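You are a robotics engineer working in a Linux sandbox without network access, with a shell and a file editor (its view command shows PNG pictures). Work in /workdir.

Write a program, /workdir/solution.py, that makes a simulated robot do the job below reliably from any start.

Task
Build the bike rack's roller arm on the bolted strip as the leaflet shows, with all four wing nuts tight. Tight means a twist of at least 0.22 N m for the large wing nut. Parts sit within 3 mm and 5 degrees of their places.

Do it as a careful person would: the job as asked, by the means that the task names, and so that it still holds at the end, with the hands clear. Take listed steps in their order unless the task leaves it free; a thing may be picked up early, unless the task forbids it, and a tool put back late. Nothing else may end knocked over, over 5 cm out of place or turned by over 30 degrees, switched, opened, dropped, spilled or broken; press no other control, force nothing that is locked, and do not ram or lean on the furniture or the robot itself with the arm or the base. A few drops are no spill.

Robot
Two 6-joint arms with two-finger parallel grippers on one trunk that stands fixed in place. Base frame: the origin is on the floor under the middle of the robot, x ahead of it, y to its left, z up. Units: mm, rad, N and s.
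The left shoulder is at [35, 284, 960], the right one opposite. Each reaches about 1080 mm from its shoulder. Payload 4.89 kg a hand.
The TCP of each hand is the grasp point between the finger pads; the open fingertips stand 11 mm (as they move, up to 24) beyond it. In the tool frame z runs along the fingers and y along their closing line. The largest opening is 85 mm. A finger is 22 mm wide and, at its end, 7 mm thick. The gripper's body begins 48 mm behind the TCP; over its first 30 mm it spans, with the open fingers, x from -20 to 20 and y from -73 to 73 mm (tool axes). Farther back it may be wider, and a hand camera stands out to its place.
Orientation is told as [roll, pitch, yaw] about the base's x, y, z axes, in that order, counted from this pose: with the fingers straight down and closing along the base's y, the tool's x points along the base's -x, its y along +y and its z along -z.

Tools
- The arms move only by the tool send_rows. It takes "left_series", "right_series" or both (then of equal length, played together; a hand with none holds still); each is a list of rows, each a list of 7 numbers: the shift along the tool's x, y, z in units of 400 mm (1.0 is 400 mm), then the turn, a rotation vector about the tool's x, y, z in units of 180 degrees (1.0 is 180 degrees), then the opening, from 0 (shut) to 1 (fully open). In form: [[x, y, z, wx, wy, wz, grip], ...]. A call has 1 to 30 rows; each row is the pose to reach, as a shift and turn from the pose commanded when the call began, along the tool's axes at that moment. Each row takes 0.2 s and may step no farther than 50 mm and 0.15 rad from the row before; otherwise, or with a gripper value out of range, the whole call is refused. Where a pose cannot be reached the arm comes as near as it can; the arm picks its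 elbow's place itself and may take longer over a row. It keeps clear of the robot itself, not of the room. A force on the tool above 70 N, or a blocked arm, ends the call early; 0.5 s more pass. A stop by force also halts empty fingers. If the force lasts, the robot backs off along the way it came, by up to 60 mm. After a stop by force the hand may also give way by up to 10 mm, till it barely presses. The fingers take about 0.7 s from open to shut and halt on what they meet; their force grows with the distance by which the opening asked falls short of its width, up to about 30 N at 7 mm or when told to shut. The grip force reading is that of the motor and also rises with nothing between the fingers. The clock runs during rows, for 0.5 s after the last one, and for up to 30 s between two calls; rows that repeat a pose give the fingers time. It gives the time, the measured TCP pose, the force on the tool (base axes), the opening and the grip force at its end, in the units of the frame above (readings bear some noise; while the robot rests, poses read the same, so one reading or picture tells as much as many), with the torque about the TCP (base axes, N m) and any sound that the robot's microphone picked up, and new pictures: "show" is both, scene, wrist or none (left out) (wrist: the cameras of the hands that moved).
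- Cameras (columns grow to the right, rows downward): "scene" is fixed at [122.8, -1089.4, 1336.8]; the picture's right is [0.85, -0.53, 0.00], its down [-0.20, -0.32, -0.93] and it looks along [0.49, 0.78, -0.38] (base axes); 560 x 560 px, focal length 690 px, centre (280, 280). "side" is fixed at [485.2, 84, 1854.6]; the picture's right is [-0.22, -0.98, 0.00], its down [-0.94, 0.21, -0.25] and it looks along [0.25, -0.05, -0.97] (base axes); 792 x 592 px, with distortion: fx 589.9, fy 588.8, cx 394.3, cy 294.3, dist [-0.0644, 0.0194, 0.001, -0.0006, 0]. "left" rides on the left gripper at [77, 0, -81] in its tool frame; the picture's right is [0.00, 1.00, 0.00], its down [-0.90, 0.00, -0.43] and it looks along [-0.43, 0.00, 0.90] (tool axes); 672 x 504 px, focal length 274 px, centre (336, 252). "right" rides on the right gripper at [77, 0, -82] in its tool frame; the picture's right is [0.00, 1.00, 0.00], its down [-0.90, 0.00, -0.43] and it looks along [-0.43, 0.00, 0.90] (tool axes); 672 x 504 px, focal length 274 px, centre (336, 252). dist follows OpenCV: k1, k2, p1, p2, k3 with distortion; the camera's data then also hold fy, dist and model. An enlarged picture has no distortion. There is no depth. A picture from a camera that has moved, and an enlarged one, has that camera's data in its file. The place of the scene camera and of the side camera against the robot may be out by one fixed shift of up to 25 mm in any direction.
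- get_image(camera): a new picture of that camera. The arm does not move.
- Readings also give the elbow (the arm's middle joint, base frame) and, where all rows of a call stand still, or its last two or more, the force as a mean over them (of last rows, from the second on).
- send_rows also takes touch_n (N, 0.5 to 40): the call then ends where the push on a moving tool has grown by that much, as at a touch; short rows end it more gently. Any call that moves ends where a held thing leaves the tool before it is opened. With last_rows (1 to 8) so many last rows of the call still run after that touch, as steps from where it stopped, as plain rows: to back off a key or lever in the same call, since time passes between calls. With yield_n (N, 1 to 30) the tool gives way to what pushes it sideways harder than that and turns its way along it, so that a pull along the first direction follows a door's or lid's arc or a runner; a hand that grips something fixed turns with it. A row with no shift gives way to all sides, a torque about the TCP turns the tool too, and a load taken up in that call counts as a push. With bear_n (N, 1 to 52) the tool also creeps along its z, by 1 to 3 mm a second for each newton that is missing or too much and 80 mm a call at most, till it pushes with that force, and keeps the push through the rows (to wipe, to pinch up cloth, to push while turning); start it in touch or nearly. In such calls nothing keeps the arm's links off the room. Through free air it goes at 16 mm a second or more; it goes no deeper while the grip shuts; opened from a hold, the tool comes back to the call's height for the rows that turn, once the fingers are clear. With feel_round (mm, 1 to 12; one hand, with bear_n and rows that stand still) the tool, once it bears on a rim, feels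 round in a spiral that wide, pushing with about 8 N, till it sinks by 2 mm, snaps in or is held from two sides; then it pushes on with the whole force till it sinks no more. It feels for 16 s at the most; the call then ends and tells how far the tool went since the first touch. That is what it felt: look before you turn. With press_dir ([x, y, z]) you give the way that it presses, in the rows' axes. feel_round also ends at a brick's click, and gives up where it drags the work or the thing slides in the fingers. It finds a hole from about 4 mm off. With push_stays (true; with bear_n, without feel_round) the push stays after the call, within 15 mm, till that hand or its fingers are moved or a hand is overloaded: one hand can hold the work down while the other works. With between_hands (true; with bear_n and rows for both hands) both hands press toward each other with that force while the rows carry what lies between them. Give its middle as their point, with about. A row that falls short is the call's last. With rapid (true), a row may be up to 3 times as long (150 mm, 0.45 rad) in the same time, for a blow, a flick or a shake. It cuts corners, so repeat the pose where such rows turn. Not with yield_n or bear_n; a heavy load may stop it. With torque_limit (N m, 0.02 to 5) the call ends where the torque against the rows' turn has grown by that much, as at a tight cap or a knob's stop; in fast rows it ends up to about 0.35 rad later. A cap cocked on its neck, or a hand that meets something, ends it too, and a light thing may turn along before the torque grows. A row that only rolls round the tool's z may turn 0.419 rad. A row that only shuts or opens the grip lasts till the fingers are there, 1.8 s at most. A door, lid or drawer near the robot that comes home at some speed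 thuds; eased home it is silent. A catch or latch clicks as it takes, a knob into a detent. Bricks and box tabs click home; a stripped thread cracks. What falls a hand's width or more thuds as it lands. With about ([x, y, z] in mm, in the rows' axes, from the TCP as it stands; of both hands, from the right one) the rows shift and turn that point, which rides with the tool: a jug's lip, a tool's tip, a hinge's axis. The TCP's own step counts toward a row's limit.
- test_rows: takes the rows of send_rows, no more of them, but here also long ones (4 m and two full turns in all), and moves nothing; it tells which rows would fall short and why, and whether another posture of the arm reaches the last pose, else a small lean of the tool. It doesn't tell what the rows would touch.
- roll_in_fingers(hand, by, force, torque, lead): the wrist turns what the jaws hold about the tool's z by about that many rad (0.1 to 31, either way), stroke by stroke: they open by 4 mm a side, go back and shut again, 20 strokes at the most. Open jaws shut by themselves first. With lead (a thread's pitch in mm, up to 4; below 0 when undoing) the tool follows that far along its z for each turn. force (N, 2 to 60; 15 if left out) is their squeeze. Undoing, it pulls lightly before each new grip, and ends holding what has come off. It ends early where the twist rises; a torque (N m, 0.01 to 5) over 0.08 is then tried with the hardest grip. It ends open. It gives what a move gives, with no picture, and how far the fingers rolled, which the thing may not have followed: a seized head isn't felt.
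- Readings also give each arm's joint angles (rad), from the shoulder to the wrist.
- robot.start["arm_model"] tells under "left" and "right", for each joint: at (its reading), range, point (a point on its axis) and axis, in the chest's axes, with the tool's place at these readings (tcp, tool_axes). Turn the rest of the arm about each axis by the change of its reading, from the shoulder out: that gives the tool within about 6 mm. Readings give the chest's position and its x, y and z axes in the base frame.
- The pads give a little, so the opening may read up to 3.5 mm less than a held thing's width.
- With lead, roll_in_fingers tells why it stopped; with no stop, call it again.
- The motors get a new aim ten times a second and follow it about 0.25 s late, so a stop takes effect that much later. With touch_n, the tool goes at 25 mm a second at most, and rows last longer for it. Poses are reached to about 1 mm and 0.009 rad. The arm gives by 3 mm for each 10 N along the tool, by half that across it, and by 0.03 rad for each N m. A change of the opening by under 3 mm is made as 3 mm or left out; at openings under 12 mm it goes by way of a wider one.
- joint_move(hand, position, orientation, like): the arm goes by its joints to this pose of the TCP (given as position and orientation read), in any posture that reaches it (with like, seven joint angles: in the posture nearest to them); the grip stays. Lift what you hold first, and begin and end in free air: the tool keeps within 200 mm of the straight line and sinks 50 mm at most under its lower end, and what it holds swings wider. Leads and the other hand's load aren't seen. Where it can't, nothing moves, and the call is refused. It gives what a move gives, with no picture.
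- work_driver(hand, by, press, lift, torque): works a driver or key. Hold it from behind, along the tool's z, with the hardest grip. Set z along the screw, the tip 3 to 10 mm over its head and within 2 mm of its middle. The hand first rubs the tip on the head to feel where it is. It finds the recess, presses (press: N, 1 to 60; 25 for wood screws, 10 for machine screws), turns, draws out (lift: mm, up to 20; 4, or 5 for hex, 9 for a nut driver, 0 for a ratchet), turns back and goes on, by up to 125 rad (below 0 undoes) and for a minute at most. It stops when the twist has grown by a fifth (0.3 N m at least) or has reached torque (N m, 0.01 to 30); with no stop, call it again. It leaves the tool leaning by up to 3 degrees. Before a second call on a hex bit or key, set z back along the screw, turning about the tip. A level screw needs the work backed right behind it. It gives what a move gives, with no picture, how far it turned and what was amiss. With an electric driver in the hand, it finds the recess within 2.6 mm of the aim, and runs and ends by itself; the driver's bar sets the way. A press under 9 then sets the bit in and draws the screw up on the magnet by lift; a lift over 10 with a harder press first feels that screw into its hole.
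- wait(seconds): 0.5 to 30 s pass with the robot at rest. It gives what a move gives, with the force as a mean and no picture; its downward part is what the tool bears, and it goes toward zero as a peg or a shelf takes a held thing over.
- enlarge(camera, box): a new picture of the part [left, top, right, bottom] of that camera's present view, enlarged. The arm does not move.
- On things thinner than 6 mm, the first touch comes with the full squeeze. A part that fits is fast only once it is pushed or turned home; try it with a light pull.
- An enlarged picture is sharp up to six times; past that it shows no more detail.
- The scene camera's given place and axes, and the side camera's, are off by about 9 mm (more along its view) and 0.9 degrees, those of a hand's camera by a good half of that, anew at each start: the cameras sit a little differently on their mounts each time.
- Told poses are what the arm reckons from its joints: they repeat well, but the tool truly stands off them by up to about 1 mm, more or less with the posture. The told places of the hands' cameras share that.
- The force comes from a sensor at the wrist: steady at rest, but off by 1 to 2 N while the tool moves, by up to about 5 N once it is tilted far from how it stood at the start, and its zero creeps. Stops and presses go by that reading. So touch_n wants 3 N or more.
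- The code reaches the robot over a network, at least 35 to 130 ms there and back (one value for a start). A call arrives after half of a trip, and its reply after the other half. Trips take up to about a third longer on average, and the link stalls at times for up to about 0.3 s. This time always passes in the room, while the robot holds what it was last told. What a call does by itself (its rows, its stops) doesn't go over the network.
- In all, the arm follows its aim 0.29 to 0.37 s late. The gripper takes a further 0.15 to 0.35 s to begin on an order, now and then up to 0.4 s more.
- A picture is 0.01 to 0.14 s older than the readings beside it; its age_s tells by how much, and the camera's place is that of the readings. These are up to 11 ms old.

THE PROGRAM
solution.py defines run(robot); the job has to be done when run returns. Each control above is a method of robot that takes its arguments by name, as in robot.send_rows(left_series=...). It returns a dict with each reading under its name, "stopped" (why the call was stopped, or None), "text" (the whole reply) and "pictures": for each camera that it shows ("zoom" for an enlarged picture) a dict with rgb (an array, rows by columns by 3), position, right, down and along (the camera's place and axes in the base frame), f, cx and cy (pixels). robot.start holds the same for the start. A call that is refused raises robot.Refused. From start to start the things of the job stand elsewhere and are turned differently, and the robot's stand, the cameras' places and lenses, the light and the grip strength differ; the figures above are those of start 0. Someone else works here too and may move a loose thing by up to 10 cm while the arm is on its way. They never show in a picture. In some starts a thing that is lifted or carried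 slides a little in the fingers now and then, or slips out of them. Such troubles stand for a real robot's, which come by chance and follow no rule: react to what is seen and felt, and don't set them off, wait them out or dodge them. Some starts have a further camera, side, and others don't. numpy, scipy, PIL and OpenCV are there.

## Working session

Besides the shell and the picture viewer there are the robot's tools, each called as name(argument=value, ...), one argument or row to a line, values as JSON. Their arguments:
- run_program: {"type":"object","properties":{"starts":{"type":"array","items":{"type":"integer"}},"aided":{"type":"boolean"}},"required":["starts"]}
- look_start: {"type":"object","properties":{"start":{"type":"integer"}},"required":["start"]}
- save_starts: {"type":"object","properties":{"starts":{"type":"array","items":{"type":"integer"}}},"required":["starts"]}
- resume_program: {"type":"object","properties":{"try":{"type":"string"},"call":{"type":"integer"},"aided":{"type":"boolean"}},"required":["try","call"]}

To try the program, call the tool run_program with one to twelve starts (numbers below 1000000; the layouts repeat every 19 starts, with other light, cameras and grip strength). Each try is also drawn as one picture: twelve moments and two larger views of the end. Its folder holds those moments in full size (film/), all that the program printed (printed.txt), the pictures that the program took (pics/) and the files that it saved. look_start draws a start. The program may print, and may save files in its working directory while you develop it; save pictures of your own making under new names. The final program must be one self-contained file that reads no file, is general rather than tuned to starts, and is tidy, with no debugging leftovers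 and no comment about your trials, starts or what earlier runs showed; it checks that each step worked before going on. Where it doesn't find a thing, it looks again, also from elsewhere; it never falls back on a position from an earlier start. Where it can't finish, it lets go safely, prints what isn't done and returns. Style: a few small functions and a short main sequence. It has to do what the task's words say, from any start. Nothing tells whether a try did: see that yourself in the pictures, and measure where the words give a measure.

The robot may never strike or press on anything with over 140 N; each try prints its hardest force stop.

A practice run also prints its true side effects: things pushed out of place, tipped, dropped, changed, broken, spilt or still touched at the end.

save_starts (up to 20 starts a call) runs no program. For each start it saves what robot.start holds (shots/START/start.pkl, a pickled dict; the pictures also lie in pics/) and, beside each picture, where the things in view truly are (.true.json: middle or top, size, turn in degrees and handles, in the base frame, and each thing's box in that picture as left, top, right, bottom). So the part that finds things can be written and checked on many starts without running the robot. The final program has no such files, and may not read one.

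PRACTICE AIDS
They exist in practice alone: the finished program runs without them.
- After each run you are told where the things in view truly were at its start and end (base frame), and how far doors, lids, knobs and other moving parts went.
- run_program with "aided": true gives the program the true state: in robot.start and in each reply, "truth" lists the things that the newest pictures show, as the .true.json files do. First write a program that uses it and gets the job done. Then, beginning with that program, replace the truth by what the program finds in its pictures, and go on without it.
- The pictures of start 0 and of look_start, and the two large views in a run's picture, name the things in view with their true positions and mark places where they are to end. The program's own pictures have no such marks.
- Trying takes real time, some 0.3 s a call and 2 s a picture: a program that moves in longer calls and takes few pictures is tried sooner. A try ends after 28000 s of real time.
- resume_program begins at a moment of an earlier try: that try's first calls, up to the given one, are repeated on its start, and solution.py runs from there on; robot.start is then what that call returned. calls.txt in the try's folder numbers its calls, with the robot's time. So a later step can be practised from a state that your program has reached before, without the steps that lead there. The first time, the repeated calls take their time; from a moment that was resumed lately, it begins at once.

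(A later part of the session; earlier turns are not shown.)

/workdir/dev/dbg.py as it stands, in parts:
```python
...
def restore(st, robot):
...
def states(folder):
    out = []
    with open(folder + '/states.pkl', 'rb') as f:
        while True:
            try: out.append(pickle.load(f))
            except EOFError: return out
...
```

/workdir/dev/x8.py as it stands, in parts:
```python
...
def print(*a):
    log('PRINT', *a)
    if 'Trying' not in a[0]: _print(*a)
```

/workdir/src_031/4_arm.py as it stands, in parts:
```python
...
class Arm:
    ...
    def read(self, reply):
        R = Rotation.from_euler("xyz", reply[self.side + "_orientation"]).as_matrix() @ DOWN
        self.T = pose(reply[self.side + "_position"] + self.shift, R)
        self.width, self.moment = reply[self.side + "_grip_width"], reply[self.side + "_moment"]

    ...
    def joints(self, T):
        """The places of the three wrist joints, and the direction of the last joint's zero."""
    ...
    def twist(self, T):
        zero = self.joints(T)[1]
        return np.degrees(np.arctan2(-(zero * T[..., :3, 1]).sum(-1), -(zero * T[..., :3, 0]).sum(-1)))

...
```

```bash
cd /workdir; for s in 7009 7015 7006 7002; do echo "== $s"; grep -nE "PRINT|STOP" runs/031_start$s/log.txt | tail -8 | cut -c1-200; tail -25 runs/031_start$s/log.txt | cut -c1-200; done
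```

```text
== 7009
331: 416  922.7 PRINT Trying again: dropped.
345: 434  967.9 PRINT DROP nut row 13 [ -22. -373.   44.]
346: 434  967.9 PRINT Trying again: dropped.
397: 505 1127.3 PRINT DROP nut row 9 [ -84. -275.   43.]
398: 505 1127.3 PRINT Trying again: dropped.
408: 520 1157.9 PRINT Trying again: the arm fell short.
412: 526 1164.5 PRINT FAILED no nut could be put on
413: 526 1164.5 PRINT Not done: no nut could be put on. Still to do: nut, nut.
 503 1122.6    settle 3 [ 1.1 -0.1 -0.4] 0.52
 504 1124.1    shut 11.30 F [-0.1 -0.9 -1.7]
 504 1124.1   picked True w 11.30 of 11.70
 504 1124.1 set_down
 505 1127.3 PRINT DROP nut row 9 [ -84. -275.   43.]
 505 1127.3 PRINT Trying again: dropped.
 510 1130.9 stock 0.9s lacks [] clutter 13 nu0.65/63 nu0.66/63
 510 1130.9 pick nut right cost 260 tilt 24 twist -58 open 54 grasp pinch40 relay
 513 1140.0   locate nut 26 0.77 d[ 0.5 -0.9 -0.6] a[-0.1  1.  -0.1] at [ -85.3 -272.6    6.7] r-1 e-26
 514 1144.4    feel free left [ 0.3  0.2 -0.3] F [-1.1  0.  -0.4] 
 515 1144.4   locate nut 7 0.74 d[-0.3  0.6  0.5] a[-1.3 -1.2 -0. ] at [ -85.6 -271.9    7.2] r-0 e-28
 516 1145.8    settle 1 [-0.4  0.3  0.1] 0.30
 517 1148.0    shut 40.10 F [-0.8 -0.1  0.1]
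 517 1148.0   picked True w 40.10 of 39.80
 517 1148.0 set_down
 520 1157.9 PRINT Trying again: the arm fell short.
 520 1157.9 set_down
 522 1160.1 set_down
 524 1162.3 set_down
 526 1164.5 PRINT FAILED no nut could be put on
 526 1164.5 PRINT Not done: no nut could be put on. Still to do: nut, nut.
 526 1164.5 set_down
 528 1166.7 set_down
 530 1168.9 set_down
 535 1181.0 END
== 7015
299: 378  822.1 PRINT DROP nut row 15 [ -77. -265.   44.]
300: 378  822.1 PRINT Trying again: dropped.
353: 457 1018.1 PRINT DROP nut row 6 [ -60. -265.   46.]
355: 457 1018.1 PRINT Trying again: dropped.
366: 473 1043.5 PRINT Trying again: the nut left the fingers.
398: 522 1165.6 PRINT Trying again: something is in the way of the nut.
402: 528 1172.1 PRINT FAILED no nut could be put on
403: 528 1172.1 PRINT Not done: no nut could be put on. Still to do: nut, nut.
 505 1121.2    settle 3 [-0.2 -0.7 -0. ] 0.36
 507 1127.1    roll 180 - tw -160.1 [  0.5 -44.9 142.3] F [ 1.2  1.7 -0.5] M 0.06 w 16.70
 509 1133.8    roll 180 - tw -160.3 [  0.4 -45.2 141.5] F [ 0.  -2.3 -0.6] M 0.05 w 16.70
 510 1135.5 === seat 18 nut [141.5 110. ] cpu 173 23:26:36
 510 1135.5 pick nut right cost 271 tilt 24 twist 51 open 54 grasp pinch40L relay
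 514 1148.0   locate nut 26 0.77 d[-0.1  0.2  0.1] a[-0.4  1.4  0.1] at [ -86.7 -268.7    7.3] r-0 e-27
 515 1152.2    feel free left [0.2 0.2 0.3] F [ 0.7 -0.8  0.4] 
 516 1152.2   locate nut 7 0.77 d[-0.1  0.   0.2] a[ 0.4 -0.4 -0.1] at [ -86.7 -268.7    7.4] r-0 e-27
 516 1152.2    settle 0 [0.3 0.2 0.3] 0.16
 517 1154.5    feel touch left [-0.1  0.2  1.7] F [ 0.5 -0.4  1.1] 
 518 1156.3    shut 39.90 F [-0.7 -0.1  5.2]
 518 1156.3   picked True w 39.90 of 39.80
 518 1156.3 set_down
 521 1164.4   hold True tight 0.64 broad 0.66 d[ 0.5 -0.1 -0.4] a[-0.4 -0.6  0.5] w 39.90
 522 1165.6    feel free left [-0.2  0.7 33.3] F [-1.2 -2.   1.4] 
 522 1165.6 PRINT Trying again: something is in the way of the nut.
 522 1165.6 set_down
 524 1168.0 set_down
 526 1170.0 set_down
 528 1172.1 PRINT FAILED no nut could be put on
 528 1172.1 PRINT Not done: no nut could be put on. Still to do: nut, nut.
 528 1172.1 set_down
 530 1174.1 set_down
 532 1176.1 set_down
 537 1189.6 END
== 7006
429: 559 1219.5 PRINT DROP nut row 2 [ -77. -325.   41.]
430: 559 1219.5 PRINT Trying again: dropped.
461: 603 1319.9 PRINT Trying again: no nut can be taken.
479: 626 1365.4 PRINT DROP nut row 13 [ -97. -231.   70.]
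480: 626 1365.4 PRINT Trying again: dropped.
490: 642 1397.3 PRINT Trying again: the arm fell short.
494: 648 1404.1 PRINT FAILED no nut could be put on
495: 648 1404.1 PRINT Not done: no nut could be put on. Still to do: nut.
 625 1361.2    shut 40.00 F [1.4 0.4 1.2]
 625 1361.2   picked True w 40.00 of 39.80
 625 1361.2 set_down
 625 1361.2   inward nut [-157.   -49.9    8.1] [0.  0.  9.6] [17.  -0.  15.6]
 626 1365.4 PRINT DROP nut row 13 [ -97. -231.   70.]
 626 1365.4 PRINT Trying again: dropped.
 631 1370.4 stock 1.2s lacks [] clutter 16 nu0.58/63
 631 1370.4 pick nut right cost 247 tilt 24 twist 139 open 54 grasp pinch40 relay
 634 1380.7   locate nut 26 0.73 d[ 1.1  0.3 -0.5] a[ 0.2 -0.2  0.1] at [ -85.8 -206.9    6.7] r-0 e-27
 635 1385.0    feel free left [ 0.5 -0.   0.3] F [ 0.2 -2.2  0.3] 
 636 1385.0   locate nut 7 0.75 d[-0.2  0.   0.6] a[ 1.   0.5 -0.2] at [ -85.9 -206.9    7.3] r-0 e-28
 639 1388.7    settle 3 [0.4 0.6 0.3] 0.21
 640 1391.1    shut 40.00 F [ 0.  -2.3 -0.3]
 640 1391.1   picked True w 40.00 of 39.80
 640 1391.1 set_down
 642 1397.3 PRINT Trying again: the arm fell short.
 642 1397.3 set_down
 644 1399.5 set_down
 646 1401.8 set_down
 648 1404.1 PRINT FAILED no nut could be put on
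 648 1404.1 PRINT Not done: no nut could be put on. Still to do: nut.
 648 1404.1 set_down
 650 1406.3 set_down
 652 1408.6 set_down
 656 1418.4 END
== 7002
451: 625 1430.2 PRINT Trying again: dropped.
528: 755 1807.3 PRINT DROP nut row 2 [-126.    7.   41.]
529: 755 1807.3 PRINT Trying again: dropped.
539: 771 1839.5 PRINT DROP nut row 8 [ -74. -229.   49.]
540: 771 1839.5 PRINT Trying again: dropped.
552: 789 1872.8 PRINT Trying again: the arm fell short.
556: 795 1878.9 PRINT FAILED no nut could be put on
557: 795 1878.9 PRINT Not done: no nut could be put on. Still to do: nut, nut.
 770 1835.6   picked True w 40.00 of 39.80
 770 1835.6 set_down
 771 1839.5 PRINT DROP nut row 8 [ -74. -229.   49.]
 771 1839.5 PRINT Trying again: dropped.
 776 1843.0 stock 0.6s lacks [] clutter 15 nu0.69/62 nu0.75/62
 776 1843.0 pick nut right cost 265 tilt 24 twist -5 open 54 grasp pinch40L relay
 779 1851.8   locate nut 26 0.76 d[ 0.9 -1.  -0.5] a[-0.6  0.7 -0.3] at [-151.6  -51.3    6.3] r0 e-27
 780 1856.0    feel free left [ 1.  -0.1  0.1] F [-1.6  1.2  1.1] 
 781 1856.0   locate nut 7 0.78 d[ 0.  -0.3  0.3] a[-0.2  0.2  0.2] at [-151.6  -51.6    6.6] r-0 e-27
 784 1859.6    settle 3 [0.1 0.6 0.5] 0.20
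 785 1861.6    feel touch left [-0.3 -0.3  1.1] F [0.2 0.7 1.7] 
 786 1863.4    shut 40.00 F [-1.6  1.   4.2]
 786 1863.4   picked True w 40.00 of 39.80
 786 1863.4 set_down
 786 1863.4   inward nut [-151.6  -51.7    6.6] [0.  0.  9.5] [11.6 -0.  15.5]
 789 1872.8 PRINT Trying again: the arm fell short.
 789 1872.8 set_down
 791 1874.8 set_down
 793 1876.8 set_down
 795 1878.9 PRINT FAILED no nut could be put on
 795 1878.9 PRINT Not done: no nut could be put on. Still to do: nut, nut.
 795 1878.9 set_down
 797 1880.9 set_down
 799 1882.9 set_down
 804 1897.6 END
```

```bash
cd /workdir; cat src/7_plan.py; cat dev/dbg.py
```

```text
# ---------------------------------------------------------------- choosing grasps

BLOCKED = np.inf
CLEARANCE = 0.5  # of the fingertips over the mat

ENDWISE = [np.c_[-way * Y, way * Z, -X] for way in (1, -1)]  # axes of a tool that shuts along a part's hole
WING_SPAN, WING_TIPS = 39.8, [[(x, y, z) for x in (-2, 2) for z in (14, 19.5)] for y in (19.7, -19.7)]


@dataclass(eq=False)
class Grasp:
    T: np.ndarray        # the tool's pose in the part's frame
    contact: np.ndarray  # the point between the pads, in the part's frame
    width: float
    cost: float = 0.0
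    mounts: bool = True  # whether the part can go onto its bolt in this grasp
    lands: bool = False  # whether a fingertip must touch down to reach the part
    play: float = 14.0   # by how much the fingers open wider than the part, where there is room


@dataclass
class Plan:
    """How an arm takes a part, and whether it goes to its seat or is first set down in one of the goal poses."""
    cost: float = BLOCKED
    part: Part = None
    arm: Arm = None
    grasp: Grasp = None
    tool: np.ndarray = None
    opening: float = FULL_OPENING
    goals: np.ndarray = None


def cheapest(plans):
    return min(plans, key=lambda plan: plan.cost, default=Plan())


def grasp_of(width, contact, depth, lean, azimuth=0, **more):
    """A grasp that leans about its closing line, with the pads' lowest corner depth below the contact."""
    sin, cos = abs(np.sin(np.radians(lean))), np.cos(np.radians(lean))
    aside = min(abs(lean) / 25, 1) * max(0, 11 - depth)
    on_pad = [-np.sign(lean) * aside, 0, fingertip(width) - (depth - (11 - aside) * sin) / cos]
    R = turn(Z, azimuth) @ turn(Y, lean) @ DOWN
    return Grasp(pose(contact - R @ on_pad, R), np.array(contact, float), width, **more)


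def pinch_of(width, contact, R, past, cost):
    """A grasp that serves only to move a part; the fingertips reach so far past the contact."""
    return Grasp(pose(contact - (fingertip(width) - past) * R[:, 2], R), np.array(contact, float), width, cost, False)


def fallen_grasps(width, height):
    """Grasps for a round part that is on its side or leans: across its middle, or by its two faces."""
    return ([pinch_of(width, height / 2 * Z, turn(Y, lean) @ DOWN, 6, 20) for lean in (-90, -75, -60, 60, 75, 90)]
            + [pinch_of(height, (width / 2 - 6, 0, height / 2), R, 6, 50) for R in ENDWISE])


def board_grasps(kind):
    """Grasps across a board near its middle; and, for one that has fallen, by its two faces or across a prong."""
    width, x, ys = dict(fork=(40.3, -1.3, [0]), cover=(38, 0, [0, 25, 50]))[kind]
    rims = dict(fork=[(11, 0, 0), (-10, 58, 90), (-77, 45, 180)], cover=[(11, 0, 0), (11, 70, 0)])[kind]
    return ([grasp_of(width, (x, y, 7.5), depth, lean, azimuth, cost=cost + 1.2 * y)
             for y in ys for depth, cost in ((12, 0), (6, 30))
             for lean in (0, -8, 8, -16, 16, -24, 24, -32, 32, -42, 42) for azimuth in (90, -90)]
            + [pinch_of(BOARD, (*rim, 7.5), turn(Z, azimuth + lean) @ R, 8, 20 + 0.4 * abs(rim[1]))
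               for *rim, azimuth in rims for lean in (0, -25, 25, -50, 50) for R in ENDWISE]
            + [grasp_of(34.2, (-55, 45.6, 7.5), 6, lean, azimuth, cost=40, mounts=False)
               for lean in (0, -20, 20) for azimuth in (0, 180) if kind == "fork"])


@lru_cache(None)
def grasps(kind):
    leans = (0, -15, 15, -30, 30, -45, 45)
    if kind in BOARDS:
        return board_grasps(kind)
    if kind == "nut":
        return ([grasp_of(16.5, 8 * Z, 4.5, lean, 90, mounts=not lean) for lean in leans[:5]]
                + [pinch_of(11.7, turn(Z, roll) @ (5.8, -roll / 3, 5.85), turn(Z, roll) @ R, past, cost + abs(roll))
                   for R in ENDWISE for roll in (0, -18.5, 18.5) for past, cost in ((2.5, 10), (1.4, 50))])
    if kind == "washer":
        return ([grasp_of(24, 1.5 * Z, 4.5, lean) for lean in leans[:5]]
                + [grasp_of(24, 2.2 * Z, 1.4, lean, cost=40, lands=True, play=7) for lean in leans[:5]]
                + fallen_grasps(24, 3))
    width, height, level, depth = dict(flange=(50, 8, 5.6, 4), roller=(34.5, 60, 45, 15), spacer=(37, 31, 24, 9))[kind]
    return [grasp_of(width, level * Z, depth, lean) for lean in leans] + fallen_grasps(width, height)


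def by_wings(part, relief, way, lean, aside, lag):
    """A grasp of a nut's wing tips that reaches as low as it can and follows their slope to within lag."""
    (x, y, z), contact = way * part.T[:3, 1], 16.8 * Z
    slope = np.degrees(np.arcsin(np.clip(z, -1, 1)))
    roll = np.clip(slope - np.clip(slope, -lag, lag), -40, 40)
    tool = pose(apply(part.T, contact), turn(Z, np.degrees(np.arctan2(-x, y))) @ turn(X, roll))
    tool = tool @ grasp_of(WING_SPAN, 0 * Z, 10, lean).T @ pose(aside * X)
    lacking = max(0, CLEARANCE - relief.headroom(apply(tool, hand_points(WING_SPAN + 10, WING_SPAN))))
    tool = tool @ pose(lacking / tool[2, 2] * Z)
    on_pads = apply(inv(tool) @ part.T, WING_TIPS)
    overlap = np.minimum(fingertip(WING_SPAN) - on_pads[..., 2], 11 - abs(on_pads[..., 0])).max(1).min()
    shallow = max(0, 4 - overlap)
    cost = 3 * shallow ** 2 + 10 * max(0, abs(slope - roll) - 4) + 0.06 * lean ** 2 + abs(aside)
    holds = overlap > 0 and abs(slope - roll) < 14
    return Grasp(inv(part.T) @ tool, contact, WING_SPAN, cost if holds else BLOCKED, False, lacking * shallow > 0)


def wing_grasps(part, relief):
    return [min((by_wings(part, relief, way, lean, aside, lag) for aside in (0, -4, 4, -8, 8) for lag in (4, 8, 13)),
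                key=lambda grasp: grasp.cost)
            for lean in (0, -12, 12, -24, 24) for way in (1, -1) if part.kind == "nut"]


def strain(arm, tools, rise, twist=0.0):
    """What speaks against each of the tool's poses, from which it must be able to rise so far."""
    spare = np.minimum(arm.spare_reach(tools), arm.spare_reach(shifted(tools, rise * Z)))
    turned, tilt = arm.twist(tools), np.degrees(np.arccos(np.clip(-tools[:, 2, 2], -1, 1)))
    cost = (0.25 * tilt + 0.008 * tilt ** 2 + 0.05 * abs(turned - twist) + 0.6 * (12 - spare).clip(0)
            + 0.05 * (-100 * tools[:, 2, 0]).clip(0) ** 1.5)  # a low camera sees badly
    far = tools[:, 1, 3] * np.sign(arm.shoulder[1]) < -330
    return np.where((spare < 0) | (abs(turned) > TWIST_LIMIT - 4) | (tilt > 75) | far, BLOCKED, cost)


def doubts(part, tools):
    """What speaks against each of the tool's poses because one like it has missed the part."""
    return sum(100 * (abs(tools[:, :3, 1] @ T[:3, 1]) > 0.9) * (tools[:, :3, 2] @ T[:3, 2] > 0.85) for T in part.misses)


def best_pose(arm, grasp, tools, costs, relief, short=1.5, per_mm=10.0):
    """The cheapest of the tool's poses with room for the hand, which may stop up to short above the pose."""
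    best = Plan()
    for i in np.argsort(costs):
        if costs[i] + grasp.cost >= best.cost:
            break
        for play, margin, extra in ((14, 6, 0), (10, 2, 15), (6, 0, 70)):
            opening = min(grasp.width + min(play, grasp.play), FULL_OPENING)
            lacking = max(0, CLEARANCE - arm.headroom(relief, tools[i], opening, grasp.width, margin))
            cost = costs[i] + grasp.cost + extra + per_mm * lacking
            if lacking <= short and cost < best.cost:
                best = Plan(cost, None, arm, grasp, shifted(tools[i], lacking * Z), opening)
    return best


def way_up(tool):
    """The steepest direction along the pads' faces."""
    return unit(Z - tool[2, 1] * tool[:3, 1])


def fouls(part, grasp, tool):
    """Whether the hand would run into the part itself on its way down to the tool's pose."""
    hand = apply(tool, hand_points(round(grasp.width) + 8, round(grasp.width) + 8))
    return any(solid.hides(hand, tool[:3, 3] + 1e4 * way_up(tool), 0).any() for solid in part.shape.at(part.T))


def best_pick(arm, grasp, part, relief):
    """The pads may meet the part a little askew."""
    askew = (0, 3, 6, 10, 14) if part.kind in BOARDS else (0, 7, 12) if tilt_of(part.T) > 3 else (0,)
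    angles, alike = np.unique([askew, np.negative(askew)]), symmetries(part.kind)
    across = unit(np.cross(grasp.T[:3, 1], Z)) if grasp.mounts else grasp.T[:3, 0]
    rolled = np.array([pose(grasp.contact) @ spin(across, a) @ pose(-grasp.contact) @ grasp.T for a in angles])
    tools = (part.T @ alike[:, None] @ rolled).reshape(-1, 4, 4)
    costs = strain(arm, tools, 20) + doubts(part, tools) + np.tile(2 * abs(angles), len(alike))
    if part.kind == "fork" and tilt_of(part.T) > 10:
        costs[[cost < BLOCKED and fouls(part, grasp, tool) for cost, tool in zip(costs, tools)]] = BLOCKED
    return best_pose(arm, grasp, tools, costs, relief, 1.5 if grasp.mounts else 0.6)


def all_picks(bench, part, relief):
    plans = [best_pick(arm, grasp, part, relief) for arm in bench.arms for grasp in grasps(part.kind)]
    for grasp, arm in itertools.product(wing_grasps(part, relief), bench.arms):
        tools = (part.T @ grasp.T)[None]
        plans.append(best_pose(arm, grasp, tools, strain(arm, tools, 20) + doubts(part, tools), relief, 0.6))
    return sorted((plan for plan in plans if plan.cost < BLOCKED), key=lambda plan: plan.cost)


def best_place(arm, grasp, held, goals, relief, short=7):
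    """Where the tool sets a part down in one of the goal poses, or lets it go up to short above."""
    tools = goals @ inv(held)
    return best_pose(arm, grasp, tools, strain(arm, tools, 15), relief, short, 8)


def best_mount(bench, arm, grasp, held, seat, relief):
    """Where the tool lets go of a part on its bolts. A round part may lean a little, if the reach demands it."""
    nut, goal, height = seat.kind == "nut", bench.strip @ seat.T, BOLT_TOP - seat.T[2, 3]
    upright = goal @ (turns(24) if nut else symmetries(seat.kind)) @ inv(held)
    for lean in [0] if seat.kind in BOARDS else range(5 if nut else 3):
        tools = arm.leaned_in(upright, goal[:3, 3], lean)
        costs = strain(arm, tools, height + 4, 160 * nut) + 25 * lean
        costs[nut & (arm.twist(tools) < 140)] = BLOCKED
        plan = best_pose(arm, grasp, tools, costs, relief, max(height - 7, 0), 0.4)
        if plan.tool is not None:
            break
    return plan


@lru_cache(None)
def turns(n):
    return np.array([spin(Z, 360 * k / n) for k in range(n)])


def cramped(relief, spots):
    """What speaks against each of these spots on the mat as a place for a part that is to be taken again."""
    x, y, _ = apply(inv(relief.frame), spots).T
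    inside = (MAT_X[0] + 30 < x) & (x < MAT_X[1] - 25) & (abs(y) < MAT_Y[1] - 50)
    tests = ((32, 1), (44, 1), (44, 14), (60, 14), (90, 40))  # how far around, and from what height on, things count
    crowded = sum(11 * (relief.headroom(spots[:, None], far) < -height) for far, height in tests)
    return np.where(inside, crowded + 0.5 * (85 - np.minimum(x - MAT_X[0], MAT_Y[1] - abs(y))).clip(0), BLOCKED)


def free_spots(bench, part, near):
    """Places on the mat that will stay free, each with its cost; the roomy ones and those near a point come first."""
    relief = bench.relief(part, finished=True)
    spots = apply(bench.frame, [(x, y, 0) for x in range(MAT_X[0] + 35, MAT_X[1] - 30, 22)
                                for y in range(MAT_Y[0] + 60, MAT_Y[1] - 55, 25)])
    spots = spots[relief.headroom(spots[:, None], 32) > -1]
    costs, chosen = 0.1 * norm(spots - near, axis=1) + cramped(relief, spots), []
    for i in np.argsort(costs):
        if len(chosen) < 8 and all(norm(spots[i] - other) > 60 for other, _ in chosen):
            chosen.append((spots[i], costs[i]))
    return chosen


@lru_cache(None)
def resting_turns(kind):
    """Sets of attitudes to set a part down in, the best first.

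    It may be let go at a slant, from which it rights itself; or else on its side, or about to fall on it."""
    if kind == "nut":
        wings_to_robot = [spin(Z, 180 + a) for a in range(-60, 61, 20)]
        return [[S @ spin(Y, tilt) @ flip for tilt in tilts for S in headings for flip in symmetries("nut")]
                for tilts, headings in (((0, 24), turns(24)), ((90,), wings_to_robot), ((120,), wings_to_robot))]
    slants = dict(spacer=(30, 90), roller=(12, 90)).get(kind, (25, 45))
    return [turns(24)] + [[S @ spin(axis, tilt) for axis in [Y] + [X] * (kind == "fork") for tilt in (slant, -slant)
                           for S in turns(24)] for slant in slants]


def resting_at(shape, attitude, spot):
    foot = apply(attitude, shape.points)[:, 2].min()
    return shifted(attitude, spot - apply(attitude, shape.centre) * [1, 1, 0] - foot * Z)


def resting_goals(bench, part, near, attitudes_there):
    """For each place with room, the poses of a part in these attitudes there, and the cost of the place.

    A board's own supports come first."""
    shape, relief, level = part.shape, bench.relief(part), pose(R=bench.frame[:3, :3])
    supports = [(apply(bench.frame, p + shape.centre * [1, 1, 0]), 0) for kind, p in RESTS[:2] if kind == part.kind]
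    for spot, cost in supports + free_spots(bench, part, near):
        goals = np.array([resting_at(shape, level @ T, spot) for T in attitudes_there])
        roomy = relief.headroom(apply(goals, shape.points), 24 * (part.kind in BOARDS)) > -1
        if roomy.any():
            yield goals[roomy], cost


def plan_direct(bench, part, seat, relief):
    """The best way to take a part straight to its seat."""
    plans = []
    for arm, grasp in itertools.product(bench.arms, grasps(part.kind)):
        mount = best_mount(bench, arm, grasp, inv(grasp.T), seat, relief) if grasp.mounts else Plan()
        if mount.cost < cheapest(plans).cost:
            plans.append(best_pick(arm, grasp, part, relief))
            plans[-1].cost, plans[-1].part = plans[-1].cost + mount.cost, part
    return cheapest(plans)


def plan_relay(bench, part, seat, relief):
    """The best way to set a part down elsewhere, so that it gets nearer to going onto its seat."""
    near = (part.centre + 2 * apply(bench.strip, seat.T[:3, 3] if seat else np.zeros(3))) / 3
    picks, best = all_picks(bench, part, relief), Plan()
    for rank, attitudes_there in enumerate(resting_turns(part.kind) if picks else ()):
        for goals, extra in resting_goals(bench, part, near, attitudes_there):
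            extra += 50 + rank * (170 + 150 * part.moves)
            if seat and rank == 0:
                extra += plan_direct(bench, Part(part.kind, goals[0]), seat, relief).cost
            for pick in itertools.takewhile(lambda pick: pick.cost + extra < best.cost, picks):
                cost = pick.cost + extra + best_place(pick.arm, pick.grasp, inv(pick.grasp.T), goals, relief).cost
                best = cheapest([best, replace(pick, cost=cost, part=part, goals=goals)])
    return best


def plan_shove(bench, part):
    """The best way to push a part out into the open with shut fingers; its goal is the tool's last pose."""
    foot, top = part.points[:, 2].min(), part.points[:, 2].max()
    relief, low = bench.relief(part), bench.relief(part, under=top + 2)
    leans = [np.eye(4)] + [spin([*axis, 0], lean) for lean in (9, 22, 38) for axis in ring(1, 8)]
    tools = np.array([lean @ S @ pose(fingertip(0) * Z, DOWN) for lean in leans for S in turns(12)])
    tools[:, 2, 3] += foot + 1.2 - apply(tools, hand_points(0, 0))[..., 2].min(1)
    below, best = np.r_[part.centre[:2], 0], Plan()
    for way, length in itertools.product(np.c_[ring(1, 20), np.zeros(20)], (45, 85, 130, 190)):
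        steps = np.linspace(0, length, max(9, length // 14))[:, None] * way
        extra = 0.1 * length + 3 * cramped(relief, below + steps[-1:] + bench.frame[2, 3] * Z)[0]
        if extra >= best.cost or low.headroom(np.vstack(part.points + steps[2:, None]), -4) < -1.5:
            continue
        starts = shifted(tools, below + (((part.points - below) @ way).min() - 17) * way)
        for arm in bench.arms:
            costs = np.maximum(strain(arm, starts, 20), strain(arm, shifted(starts, steps[-1]), 20))
            costs += extra + doubts(part, starts)
            for i in itertools.takewhile(lambda i: costs[i] < best.cost, np.argsort(costs)):
                if all(arm.headroom(relief, shifted(starts[i], step), 0, 0, 2) > 0 for step in steps):
                    best = Plan(costs[i], part, arm, None, starts[i], 0, shifted(starts[i], steps[-1]))
    return best


def plan_among(bench, parts, seat):
    """The best next move toward filling a seat with one of these parts; the nearer ones are preferred."""
    best, parts = Plan(), sorted(parts, key=lambda part: norm(part.centre - apply(bench.strip, seat.centre)))
    for planner, good_enough in ((plan_direct, 90), (plan_relay, BLOCKED)):
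        for nearer, part in enumerate(parts):
            plan = planner(bench, part, seat, bench.relief(part))
            plan.cost += 6 * nearer + 20 * len(part.misses) + 20 * part.moves + 600 * max(0, SURE - part.share)
            best = cheapest([best, plan])
        if best.cost < good_enough:
            return best
    return cheapest(plan_shove(bench, part) for part in parts if part.kind not in BOARDS and part.share > SURE)


def plan_for(bench, seat):
    """The best next move toward filling a seat. A part that lies on the roller arm, or in its way, comes first."""
    parts = [part for part in bench.loose if part.kind == seat.kind]
    strays = [part for part in parts if len(part.misses) < 4 and part.share > SURE
              and bench.relief(part, True).headroom(part.points * [1, 1, 0] + bench.frame[2, 3] * Z) < -40]
    plan = plan_among(bench, strays, seat)
    return plan if plan.part else plan_among(bench, parts, seat)


def plan_clearing(bench):
    """A move for a part that the growing roller arm would shut in; it has no part if there is none."""
    for part in bench.loose:
        x, y, _ = apply(inv(bench.frame), part.centre)
        near = part.kind in ("spacer", "nut") and abs(x + 20) < 110 and abs(y) < 300
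        if near and part.share > SURE and len(part.misses) + part.moves < 2:
            now, later = (cheapest(all_picks(bench, part, bench.relief(part, finished))) for finished in (False, True))
            shut_in = later.cost > min(now.cost + 25, 100)
            if shut_in and (plan := plan_relay(bench, part, None, bench.relief(part))).part:
                return plan
    return Plan()




# ================= development logging (not part of the final program)
import pickle, time, traceback, os
np.set_printoptions(precision=1, suppress=True, linewidth=250)
class Spy:
    def __init__(s, robot, n=0):
        s._r, s.n, s.clock, s.start, s.Refused, s.last = robot, n, 0, robot.start, robot.Refused, robot.start
    def __getattr__(s, name):
        f = getattr(s._r, name)
        def call(**kw):
            try: r = f(**kw)
            except Exception as e:
                log('REFUSED', name, str(e)[:300]); raise
            if s.clock > CAP: raise KeyboardInterrupt('time cap')
            s.n += 1; s.clock = r.get('clock', s.clock); s.last = r
            t = r.get('text', '')
            for line in t.split('\n'):
                if 'sound' in line.lower() or 'heard' in line.lower() or 'thud' in line or 'crack' in line: log('SOUND', line[:200])
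            return r
        return call
SPY = None; BENCH = None; CAP = 2700
def log(*a):
    with open('log.txt', 'a') as f: f.write(f'{SPY.n:4d} {SPY.clock:6.1f} ' + ' '.join(f'{x:.2f}' if isinstance(x, (float, np.floating)) else str(x) for x in a) + '\n')
def state(b):
    return dict(call=SPY.n, frame=b.frame, strip=b.strip, loose=[(p.kind, p.T, p.share, p.moves, p.misses) for p in b.loose], mounted=len(b.mounted), phantoms=b.phantoms, screwed=[(a.side, T) for a, T in b.screwed],
                clutter=[(c.corners, c.normals) for c in b.clutter],
                arms=[{k: v for k, v in vars(a).items() if k not in ('robot', 'lens', 'load', 'grasp')} |
                      dict(_lens=(a.lens.f, a.lens.centre, a.lens.size), _load=a.load and a.load.kind,
                           _grasp=a.grasp and (a.grasp.T, a.grasp.contact, a.grasp.width)) for a in b.arms])
def restore(st, robot):
    arms = []
    for d in st['arms']:
        a = Arm.__new__(Arm); vars(a).update(d); a.robot = robot; f, c, size = d['_lens']
        a.lens = View(dict(rgb=np.zeros((size[1], size[0], 3), np.uint8), f=f, cx=c[0] + .5, cy=c[1] + .5), a.told_eye)
        a.load = d['_load'] and Part(d['_load'], np.eye(4)); a.grasp = d['_grasp'] and Grasp(*d['_grasp']); arms.append(a)
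    b = Bench(st['frame'], arms); b.strip = st['strip']; b.loose = [Part(*p[:4], p[4] or []) for p in st['loose']]; b.screwed = [(arms[s == 'right'], T) for s, T in st.get('screwed', [])]; b.mounted = SEATS[:st['mounted']]; b.phantoms = list(st.get('phantoms', []))
    b.clutter = [Solid(*c) for c in st['clutter']]
    return b
def dump(tag, b, **more):
    with open('states.pkl', 'ab') as f: pickle.dump(dict(state(b), tag=tag, **more), f)
def wrap(name):
    def deco(w):
        f = globals()[name]; globals()[name] = lambda *a, **k: w(f, *a, **k)
    return deco
def wrapm(name):
    def deco(w):
        f = getattr(Arm, name); setattr(Arm, name, lambda *a, **k: w(f, *a, **k))
    return deco
def dpose(A, B, c):
    return f'd{apply(B, c) - apply(A, c)} a{np.degrees(rotvec(B[:3, :3] @ A[:3, :3].T))}'
LAST = {}
@wrapm('read')
def _(f, arm, reply):
    f(arm, reply); arm.force = np.array(reply[arm.side + '_wrist_force'])
@wrapm('view')
def _(f, arm, picture):
    v = f(arm, picture); LAST['view'] = v; return v
@wrap('best_fit')
def _(f, *a, **k):
    r = f(*a, **k); LAST['fit'] = r; return r
@wrap('fit')
def _(f, *a, **k):
    r = f(*a, **k); LAST.setdefault('fits', []).append(r); return r
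@wrapm('send')
def _(f, arm, rows, **k):
    r = f(arm, rows, **k)
    if r and 'touch_n' not in k and 'torque_limit' not in k: log('STOP', r[:200], arm.force)
    return r
@wrapm('feel')
def _(f, arm, *legs, **k):
    r = f(arm, *legs, **k); log('   feel', 'touch' if r else 'free', 'left', (arm.T - legs[-1][0])[:3, 3], 'F', arm.force, '' if not r or 'as much as was asked' in r else r[:150]); return r
@wrapm('settle')
def _(f, arm, T, within):
    n = SPY.n; f(arm, T, within); log('   settle', SPY.n - n, (arm.T - T)[:3, 3], angle_between(arm.T, T))
@wrap('take_stock')
def _(f, b, view):
    dump('stock', b, view=view.T); t = time.process_time(); f(b, view)
    log('stock %.1fs' % (time.process_time() - t), 'lacks', [k for k in SHAPE if b.lacks(k)], 'clutter', len(b.clutter), ' '.join(f'{p.kind[:2]}{p.share:.2f}' + (f'/{tilt_of(p.T):.0f}' if 3 < tilt_of(p.T) < 87 else '') for p in b.loose))
@wrap('search_odd_places')
def _(f, b, view, kind):
    dump('odd', b, view=view.T); t = time.process_time(); p = f(b, view, kind)
    log('odd %.1fs' % (time.process_time() - t), kind, *['%.2f %s t%.0f' % (p.share, apply(inv(b.frame), p.centre).round(), tilt_of(p.T))] if p else []); return p
@wrap('locate')
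def _(f, b, arm, part, radius, *a):
    T = part.T
    try: f(b, arm, part, radius, *a)
    finally:
        log('  locate', part.kind, radius, part.share, dpose(T, part.T, part.shape.centre), 'at', apply(inv(b.frame), part.centre), 'r%.0f e%.0f' % tuple(np.degrees(np.arcsin(part.T[2, 1:3].clip(-1, 1)))))
        dump('locate', b, view=LAST['view'].T, index=b.loose.index(part), before=T, radius=radius, side=arm.side)
@wrap('check_hold')
def _(f, arm, view):
    b = BENCH; H = arm.held; LAST['fits'] = []; r = f(arm, view)
    log('  hold', r, 'tight', LAST['fits'][0][1], 'broad', LAST['fit'][1], dpose(H, arm.held, arm.load.shape.centre), 'w', arm.width)
    dump('hold', b, view=view.T, before=H, side=arm.side); return r
@wrap('find_bolts')
def _(f, b, arm, seat, view):
    S = b.strip; r = f(b, arm, seat, view)
    log('  bolts', LAST['fit'][1], dpose(S, b.strip, [0, seat.T[1, 3], BOLT_TOP]), 'total', dpose(b.frame, b.strip, [0, seat.T[1, 3], BOLT_TOP]))
    dump('bolts', b, view=view.T, before=S, side=arm.side); return r
@wrap('seen_on_bolt')
def _(f, b, arm, seat, gaps):
    r = f(b, arm, seat, gaps); T, s = LAST['fit']
    log('  seated', 'None' if r is None else '%.1f' % r, s, dpose(b.strip @ seat.T, T, seat.shape.centre)); dump('seated', b, view=LAST['view'].T, found=T, side=arm.side); return r
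@wrap('pick')
def _(f, b, plan):
    k = plan.part.kind
    log('pick', k, plan.arm.side, 'cost %.0f tilt %.0f twist %.0f open %.0f' % (plan.cost, tilt_of(plan.tool), plan.arm.twist(plan.tool), plan.opening), 'grasp', grasps(k).index(plan.grasp) if plan.grasp in grasps(k) else 'pinch%.0f%s' % (plan.grasp.width, 'L' * int(plan.grasp.lands)), 'relay' if plan.goals is not None else '')
    r = f(b, plan); log('  picked', r, 'w', plan.arm.width, 'of', plan.grasp.width); return r
@wrapm('grip')
def _(f, arm, opening):
    f(arm, opening)
    if opening == 0: log('   shut', arm.width, 'F', arm.force)
@wrap('shove')
def _(f, b, plan):
    log('PRINT SHOVE', plan.part.kind, apply(inv(b.frame), plan.part.centre).round(), (plan.goals - plan.tool)[:2, 3].round(), plan.arm.side, 'tilt %.0f' % tilt_of(plan.tool)); f(b, plan)
@wrap('fell_into_place')
def _(f, b, seat):
    r = f(b, seat)
    if r: log('PRINT FELL INTO PLACE')
    return r
@wrap('inward')
def _(f, b, arm, relief):
    r = f(b, arm, relief); c = apply(inv(b.frame) @ arm.T @ arm.held, arm.load.shape.centre)
    if r or c[0] < -150 or c[1] > 450: log('  inward', arm.load.kind, c, *[(T - arm.T)[:3, 3] for T in r])
    return r
@wrap('set_down')
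def _(f, b, arm, *a):
    log('set_down'); f(b, arm, *a)
@wrap('fill')
def _(f, b, seat):
    global BENCH; BENCH = b
    log('=== seat', SEATS.index(seat), seat.kind, seat.T[1:3, 3], 'cpu %.0f' % time.process_time(), time.strftime('%H:%M:%S')); dump('fill', b); f(b, seat)
_print = print
def print(*a):
    log('PRINT', *a); _print(*a)
_run = run
def run(robot):
    global SPY; SPY = Spy(robot); log('cwd', os.getcwd(), time.strftime('%H:%M:%S'))
    try: _run(SPY)
    except (Exception, KeyboardInterrupt):
        log(traceback.format_exc()); _print('CRASH')
    log('END')
def states(folder):
    out = []
    with open(folder + '/states.pkl', 'rb') as f:
        while True:
            try: out.append(pickle.load(f))
            except EOFError: return out
@wrap('roll')
def _(f, arm, degrees, step, **k):
    r = f(arm, degrees, step, **k); log('   roll %.0f' % degrees, 'STOPPED' if r else '-', 'tw %.1f' % arm.twist(arm.T), apply(inv(BENCH.strip), arm.T[:3, 3]), 'F', arm.force, 'M', arm.moment[2], 'w', arm.width); return r
@wrap('tighten')
def _(f, arm, zero):
    t, n = arm.twist(arm.T), SPY.n; r = f(arm, zero); log('  tighten', r, 'by %.1f' % (t - arm.twist(arm.T)), 'calls', SPY.n - n, 'M', arm.moment[2], 'zero', zero); return r
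@wrap('try_nut')
def _(f, b, arm, tool):
    log('=== seat 20 try', apply(inv(b.strip), tool[:3, 3])); dump('try', b); return f(b, arm, tool)
@wrap('start_thread')
def _(f, b, arm, seat):
    try: f(b, arm, seat)
    finally: log('  started', 'held', arm.held[:3, 3], 'tilt', tilt_of(arm.held))
```

```bash
cd /workdir; ls runs/031_start7009 | head; sed -n 515,528p runs/031_start7009/calls.txt | cut -c1-600; cat dev/rp.py
```

```text
calls.txt
film
film.png
log.txt
pics
printed.txt
solution.py
states.pkl
515 1144.5 s enlarge
516 1145.8 s send_rows
517 1148.0 s send_rows
518 1153.4 s send_rows
519 1157.0 s send_rows
520 1157.9 s send_rows
521 1159.2 s send_rows
522 1160.1 s send_rows
523 1161.4 s send_rows
524 1162.3 s send_rows
525 1163.6 s send_rows
526 1164.5 s send_rows
527 1165.8 s send_rows
528 1166.7 s send_rows
# replay helpers: exec after off.py
exec(open('dev/off.py').read())
_s=open('dev/dbg.py').read()
exec(_s[_s.index('def restore('):_s.index('def dump(')]); exec(_s[_s.index("def states("):_s.index("@wrap('roll')")]); exec(_s[_s.index('def dpose('):_s.index('LAST = {}')])
@lru_cache(None)
def picmap(folder):
    calls=[int(l.split()[0]) for l in open(folder+'/calls.txt') if 'enlarge' in l]
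    files=sorted(glob.glob(folder+'/pics/*_zoom.png'),key=lambda f:int(os.path.basename(f).split('_')[0]))
    return dict(zip(calls[len(calls)-len(files):],files))
def pic(folder,call): return load(picmap(folder)[call])
def scene(folder,st):
    b=restore(st,None); arm=b.arms[st.get('side')=='right']
    tool=st['view']@inv(arm.eye)
    return b,arm,View(pic(folder,st['call']),st['view'],arm.fingers(tool))
def wide(folder,last,T,arm):
    P=[pic(folder,c) for c in range(last-3,last+1)]
    a, b, c, d = (np.asarray(tile["rgb"], np.float32)[..., :3] + 1 for tile in P)
    top, bottom = (np.hstack([l, r * np.median(l[:, -2:] / r[:, :2], (0, 1))]) for l, r in ((a, b), (c, d)))
    return View(dict(P[0],rgb=np.vstack([top, bottom * np.median(top[-2:] / bottom[:2], (0, 1))])),T,arm.fingers(T@inv(arm.eye)))
```

```bash
cd /workdir; cat > tmp/a1.py <<'E'
exec(open('dev/rp.py').read())
for s in (7009,7015,7006,7002):
    f=f'runs/031_start{s}'; S=states(f)
    print(s,[(x['tag'],x['call']) for x in S[-5:]])
    st=[x for x in S if x['tag']=='locate'][-1]
    b=restore(st,None); arm=b.arms[st['side']=='right']
    print(' frame',b.frame[:3,3], 'T',arm.T[:3,3], 'z',arm.T[:3,2].round(2),'twist',arm.twist(arm.T),'joints',arm.joints(arm.T)[0].round(), 'shoulder',arm.shoulder)
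    if S[-1]['tag']=='hold':
        b=restore(S[-1],None); arm=b.arms[1];print(' hold T',arm.T[:3,3], 'z',arm.T[:3,2].round(2),'twist',arm.twist(arm.T),'joints',arm.joints(arm.T)[0].round())
E
OMP_NUM_THREADS=1 timeout 200 python3 tmp/a1.py; ls runs/031_start7009/film
```

```text
7009 [('locate', 498), ('locate', 500), ('stock', 510), ('locate', 513), ('locate', 515)]
 frame [ 819.85 -165.06  751.36] T [ 731.16 -429.77  776.59] z [ 0.17 -0.37 -0.91] twist -58.01837866774596 joints [[ 690. -340.  997.]
 [ 593. -331.  976.]
 [ 581. -465.  976.]] shoulder [  59.9 -420.1  960.2]
7015 [('bolts', 495), ('fill', 510), ('locate', 514), ('locate', 516), ('hold', 521)]
 frame [819.28 -14.61 751.51] T [ 726.75 -289.12  777.35] z [ 0.28  0.29 -0.91] twist 50.56037957149361 joints [[ 659. -360.  999.]
 [ 563. -348.  973.]
 [ 546. -481.  973.]] shoulder [  60.1 -420.   960.1]
 hold T [700.05 124.28 803.15] z [ 0.65 -0.67 -0.35] twist 83.44610826139306 joints [[542. 286. 889.]
 [474. 214. 900.]
 [571. 122. 900.]]
7006 [('locate', 618), ('locate', 620), ('stock', 631), ('locate', 634), ('locate', 636)]
 frame [ 819.05 -165.83  751.59] T [ 738.23 -379.89  777.49] z [-0.22  0.35 -0.91] twist 139.1542975280492 joints [[ 792. -463.  998.]
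 [ 699. -441. 1029.]
 [ 667. -571. 1029.]] shoulder [  59.9 -420.1  959.9]
7002 [('locate', 764), ('locate', 766), ('stock', 776), ('locate', 779), ('locate', 781)]
 frame [869.59 -15.23 751.72] T [710.56 -68.38 777.4 ] z [ 0.4   0.09 -0.91] twist -5.446906491793997 joints [[ 614.  -90.  998.]
 [ 527. -119.  957.]
 [ 570. -246.  957.]] shoulder [  60.  -419.9  959.9]
00_0s.png
01_58s.png
02_99s.png
03_130s.png
04_210s.png
05_269s.png
06_381s.png
07_480s.png
08_661s.png
09_818s.png
10_1071s.png
11_1181s.png
```

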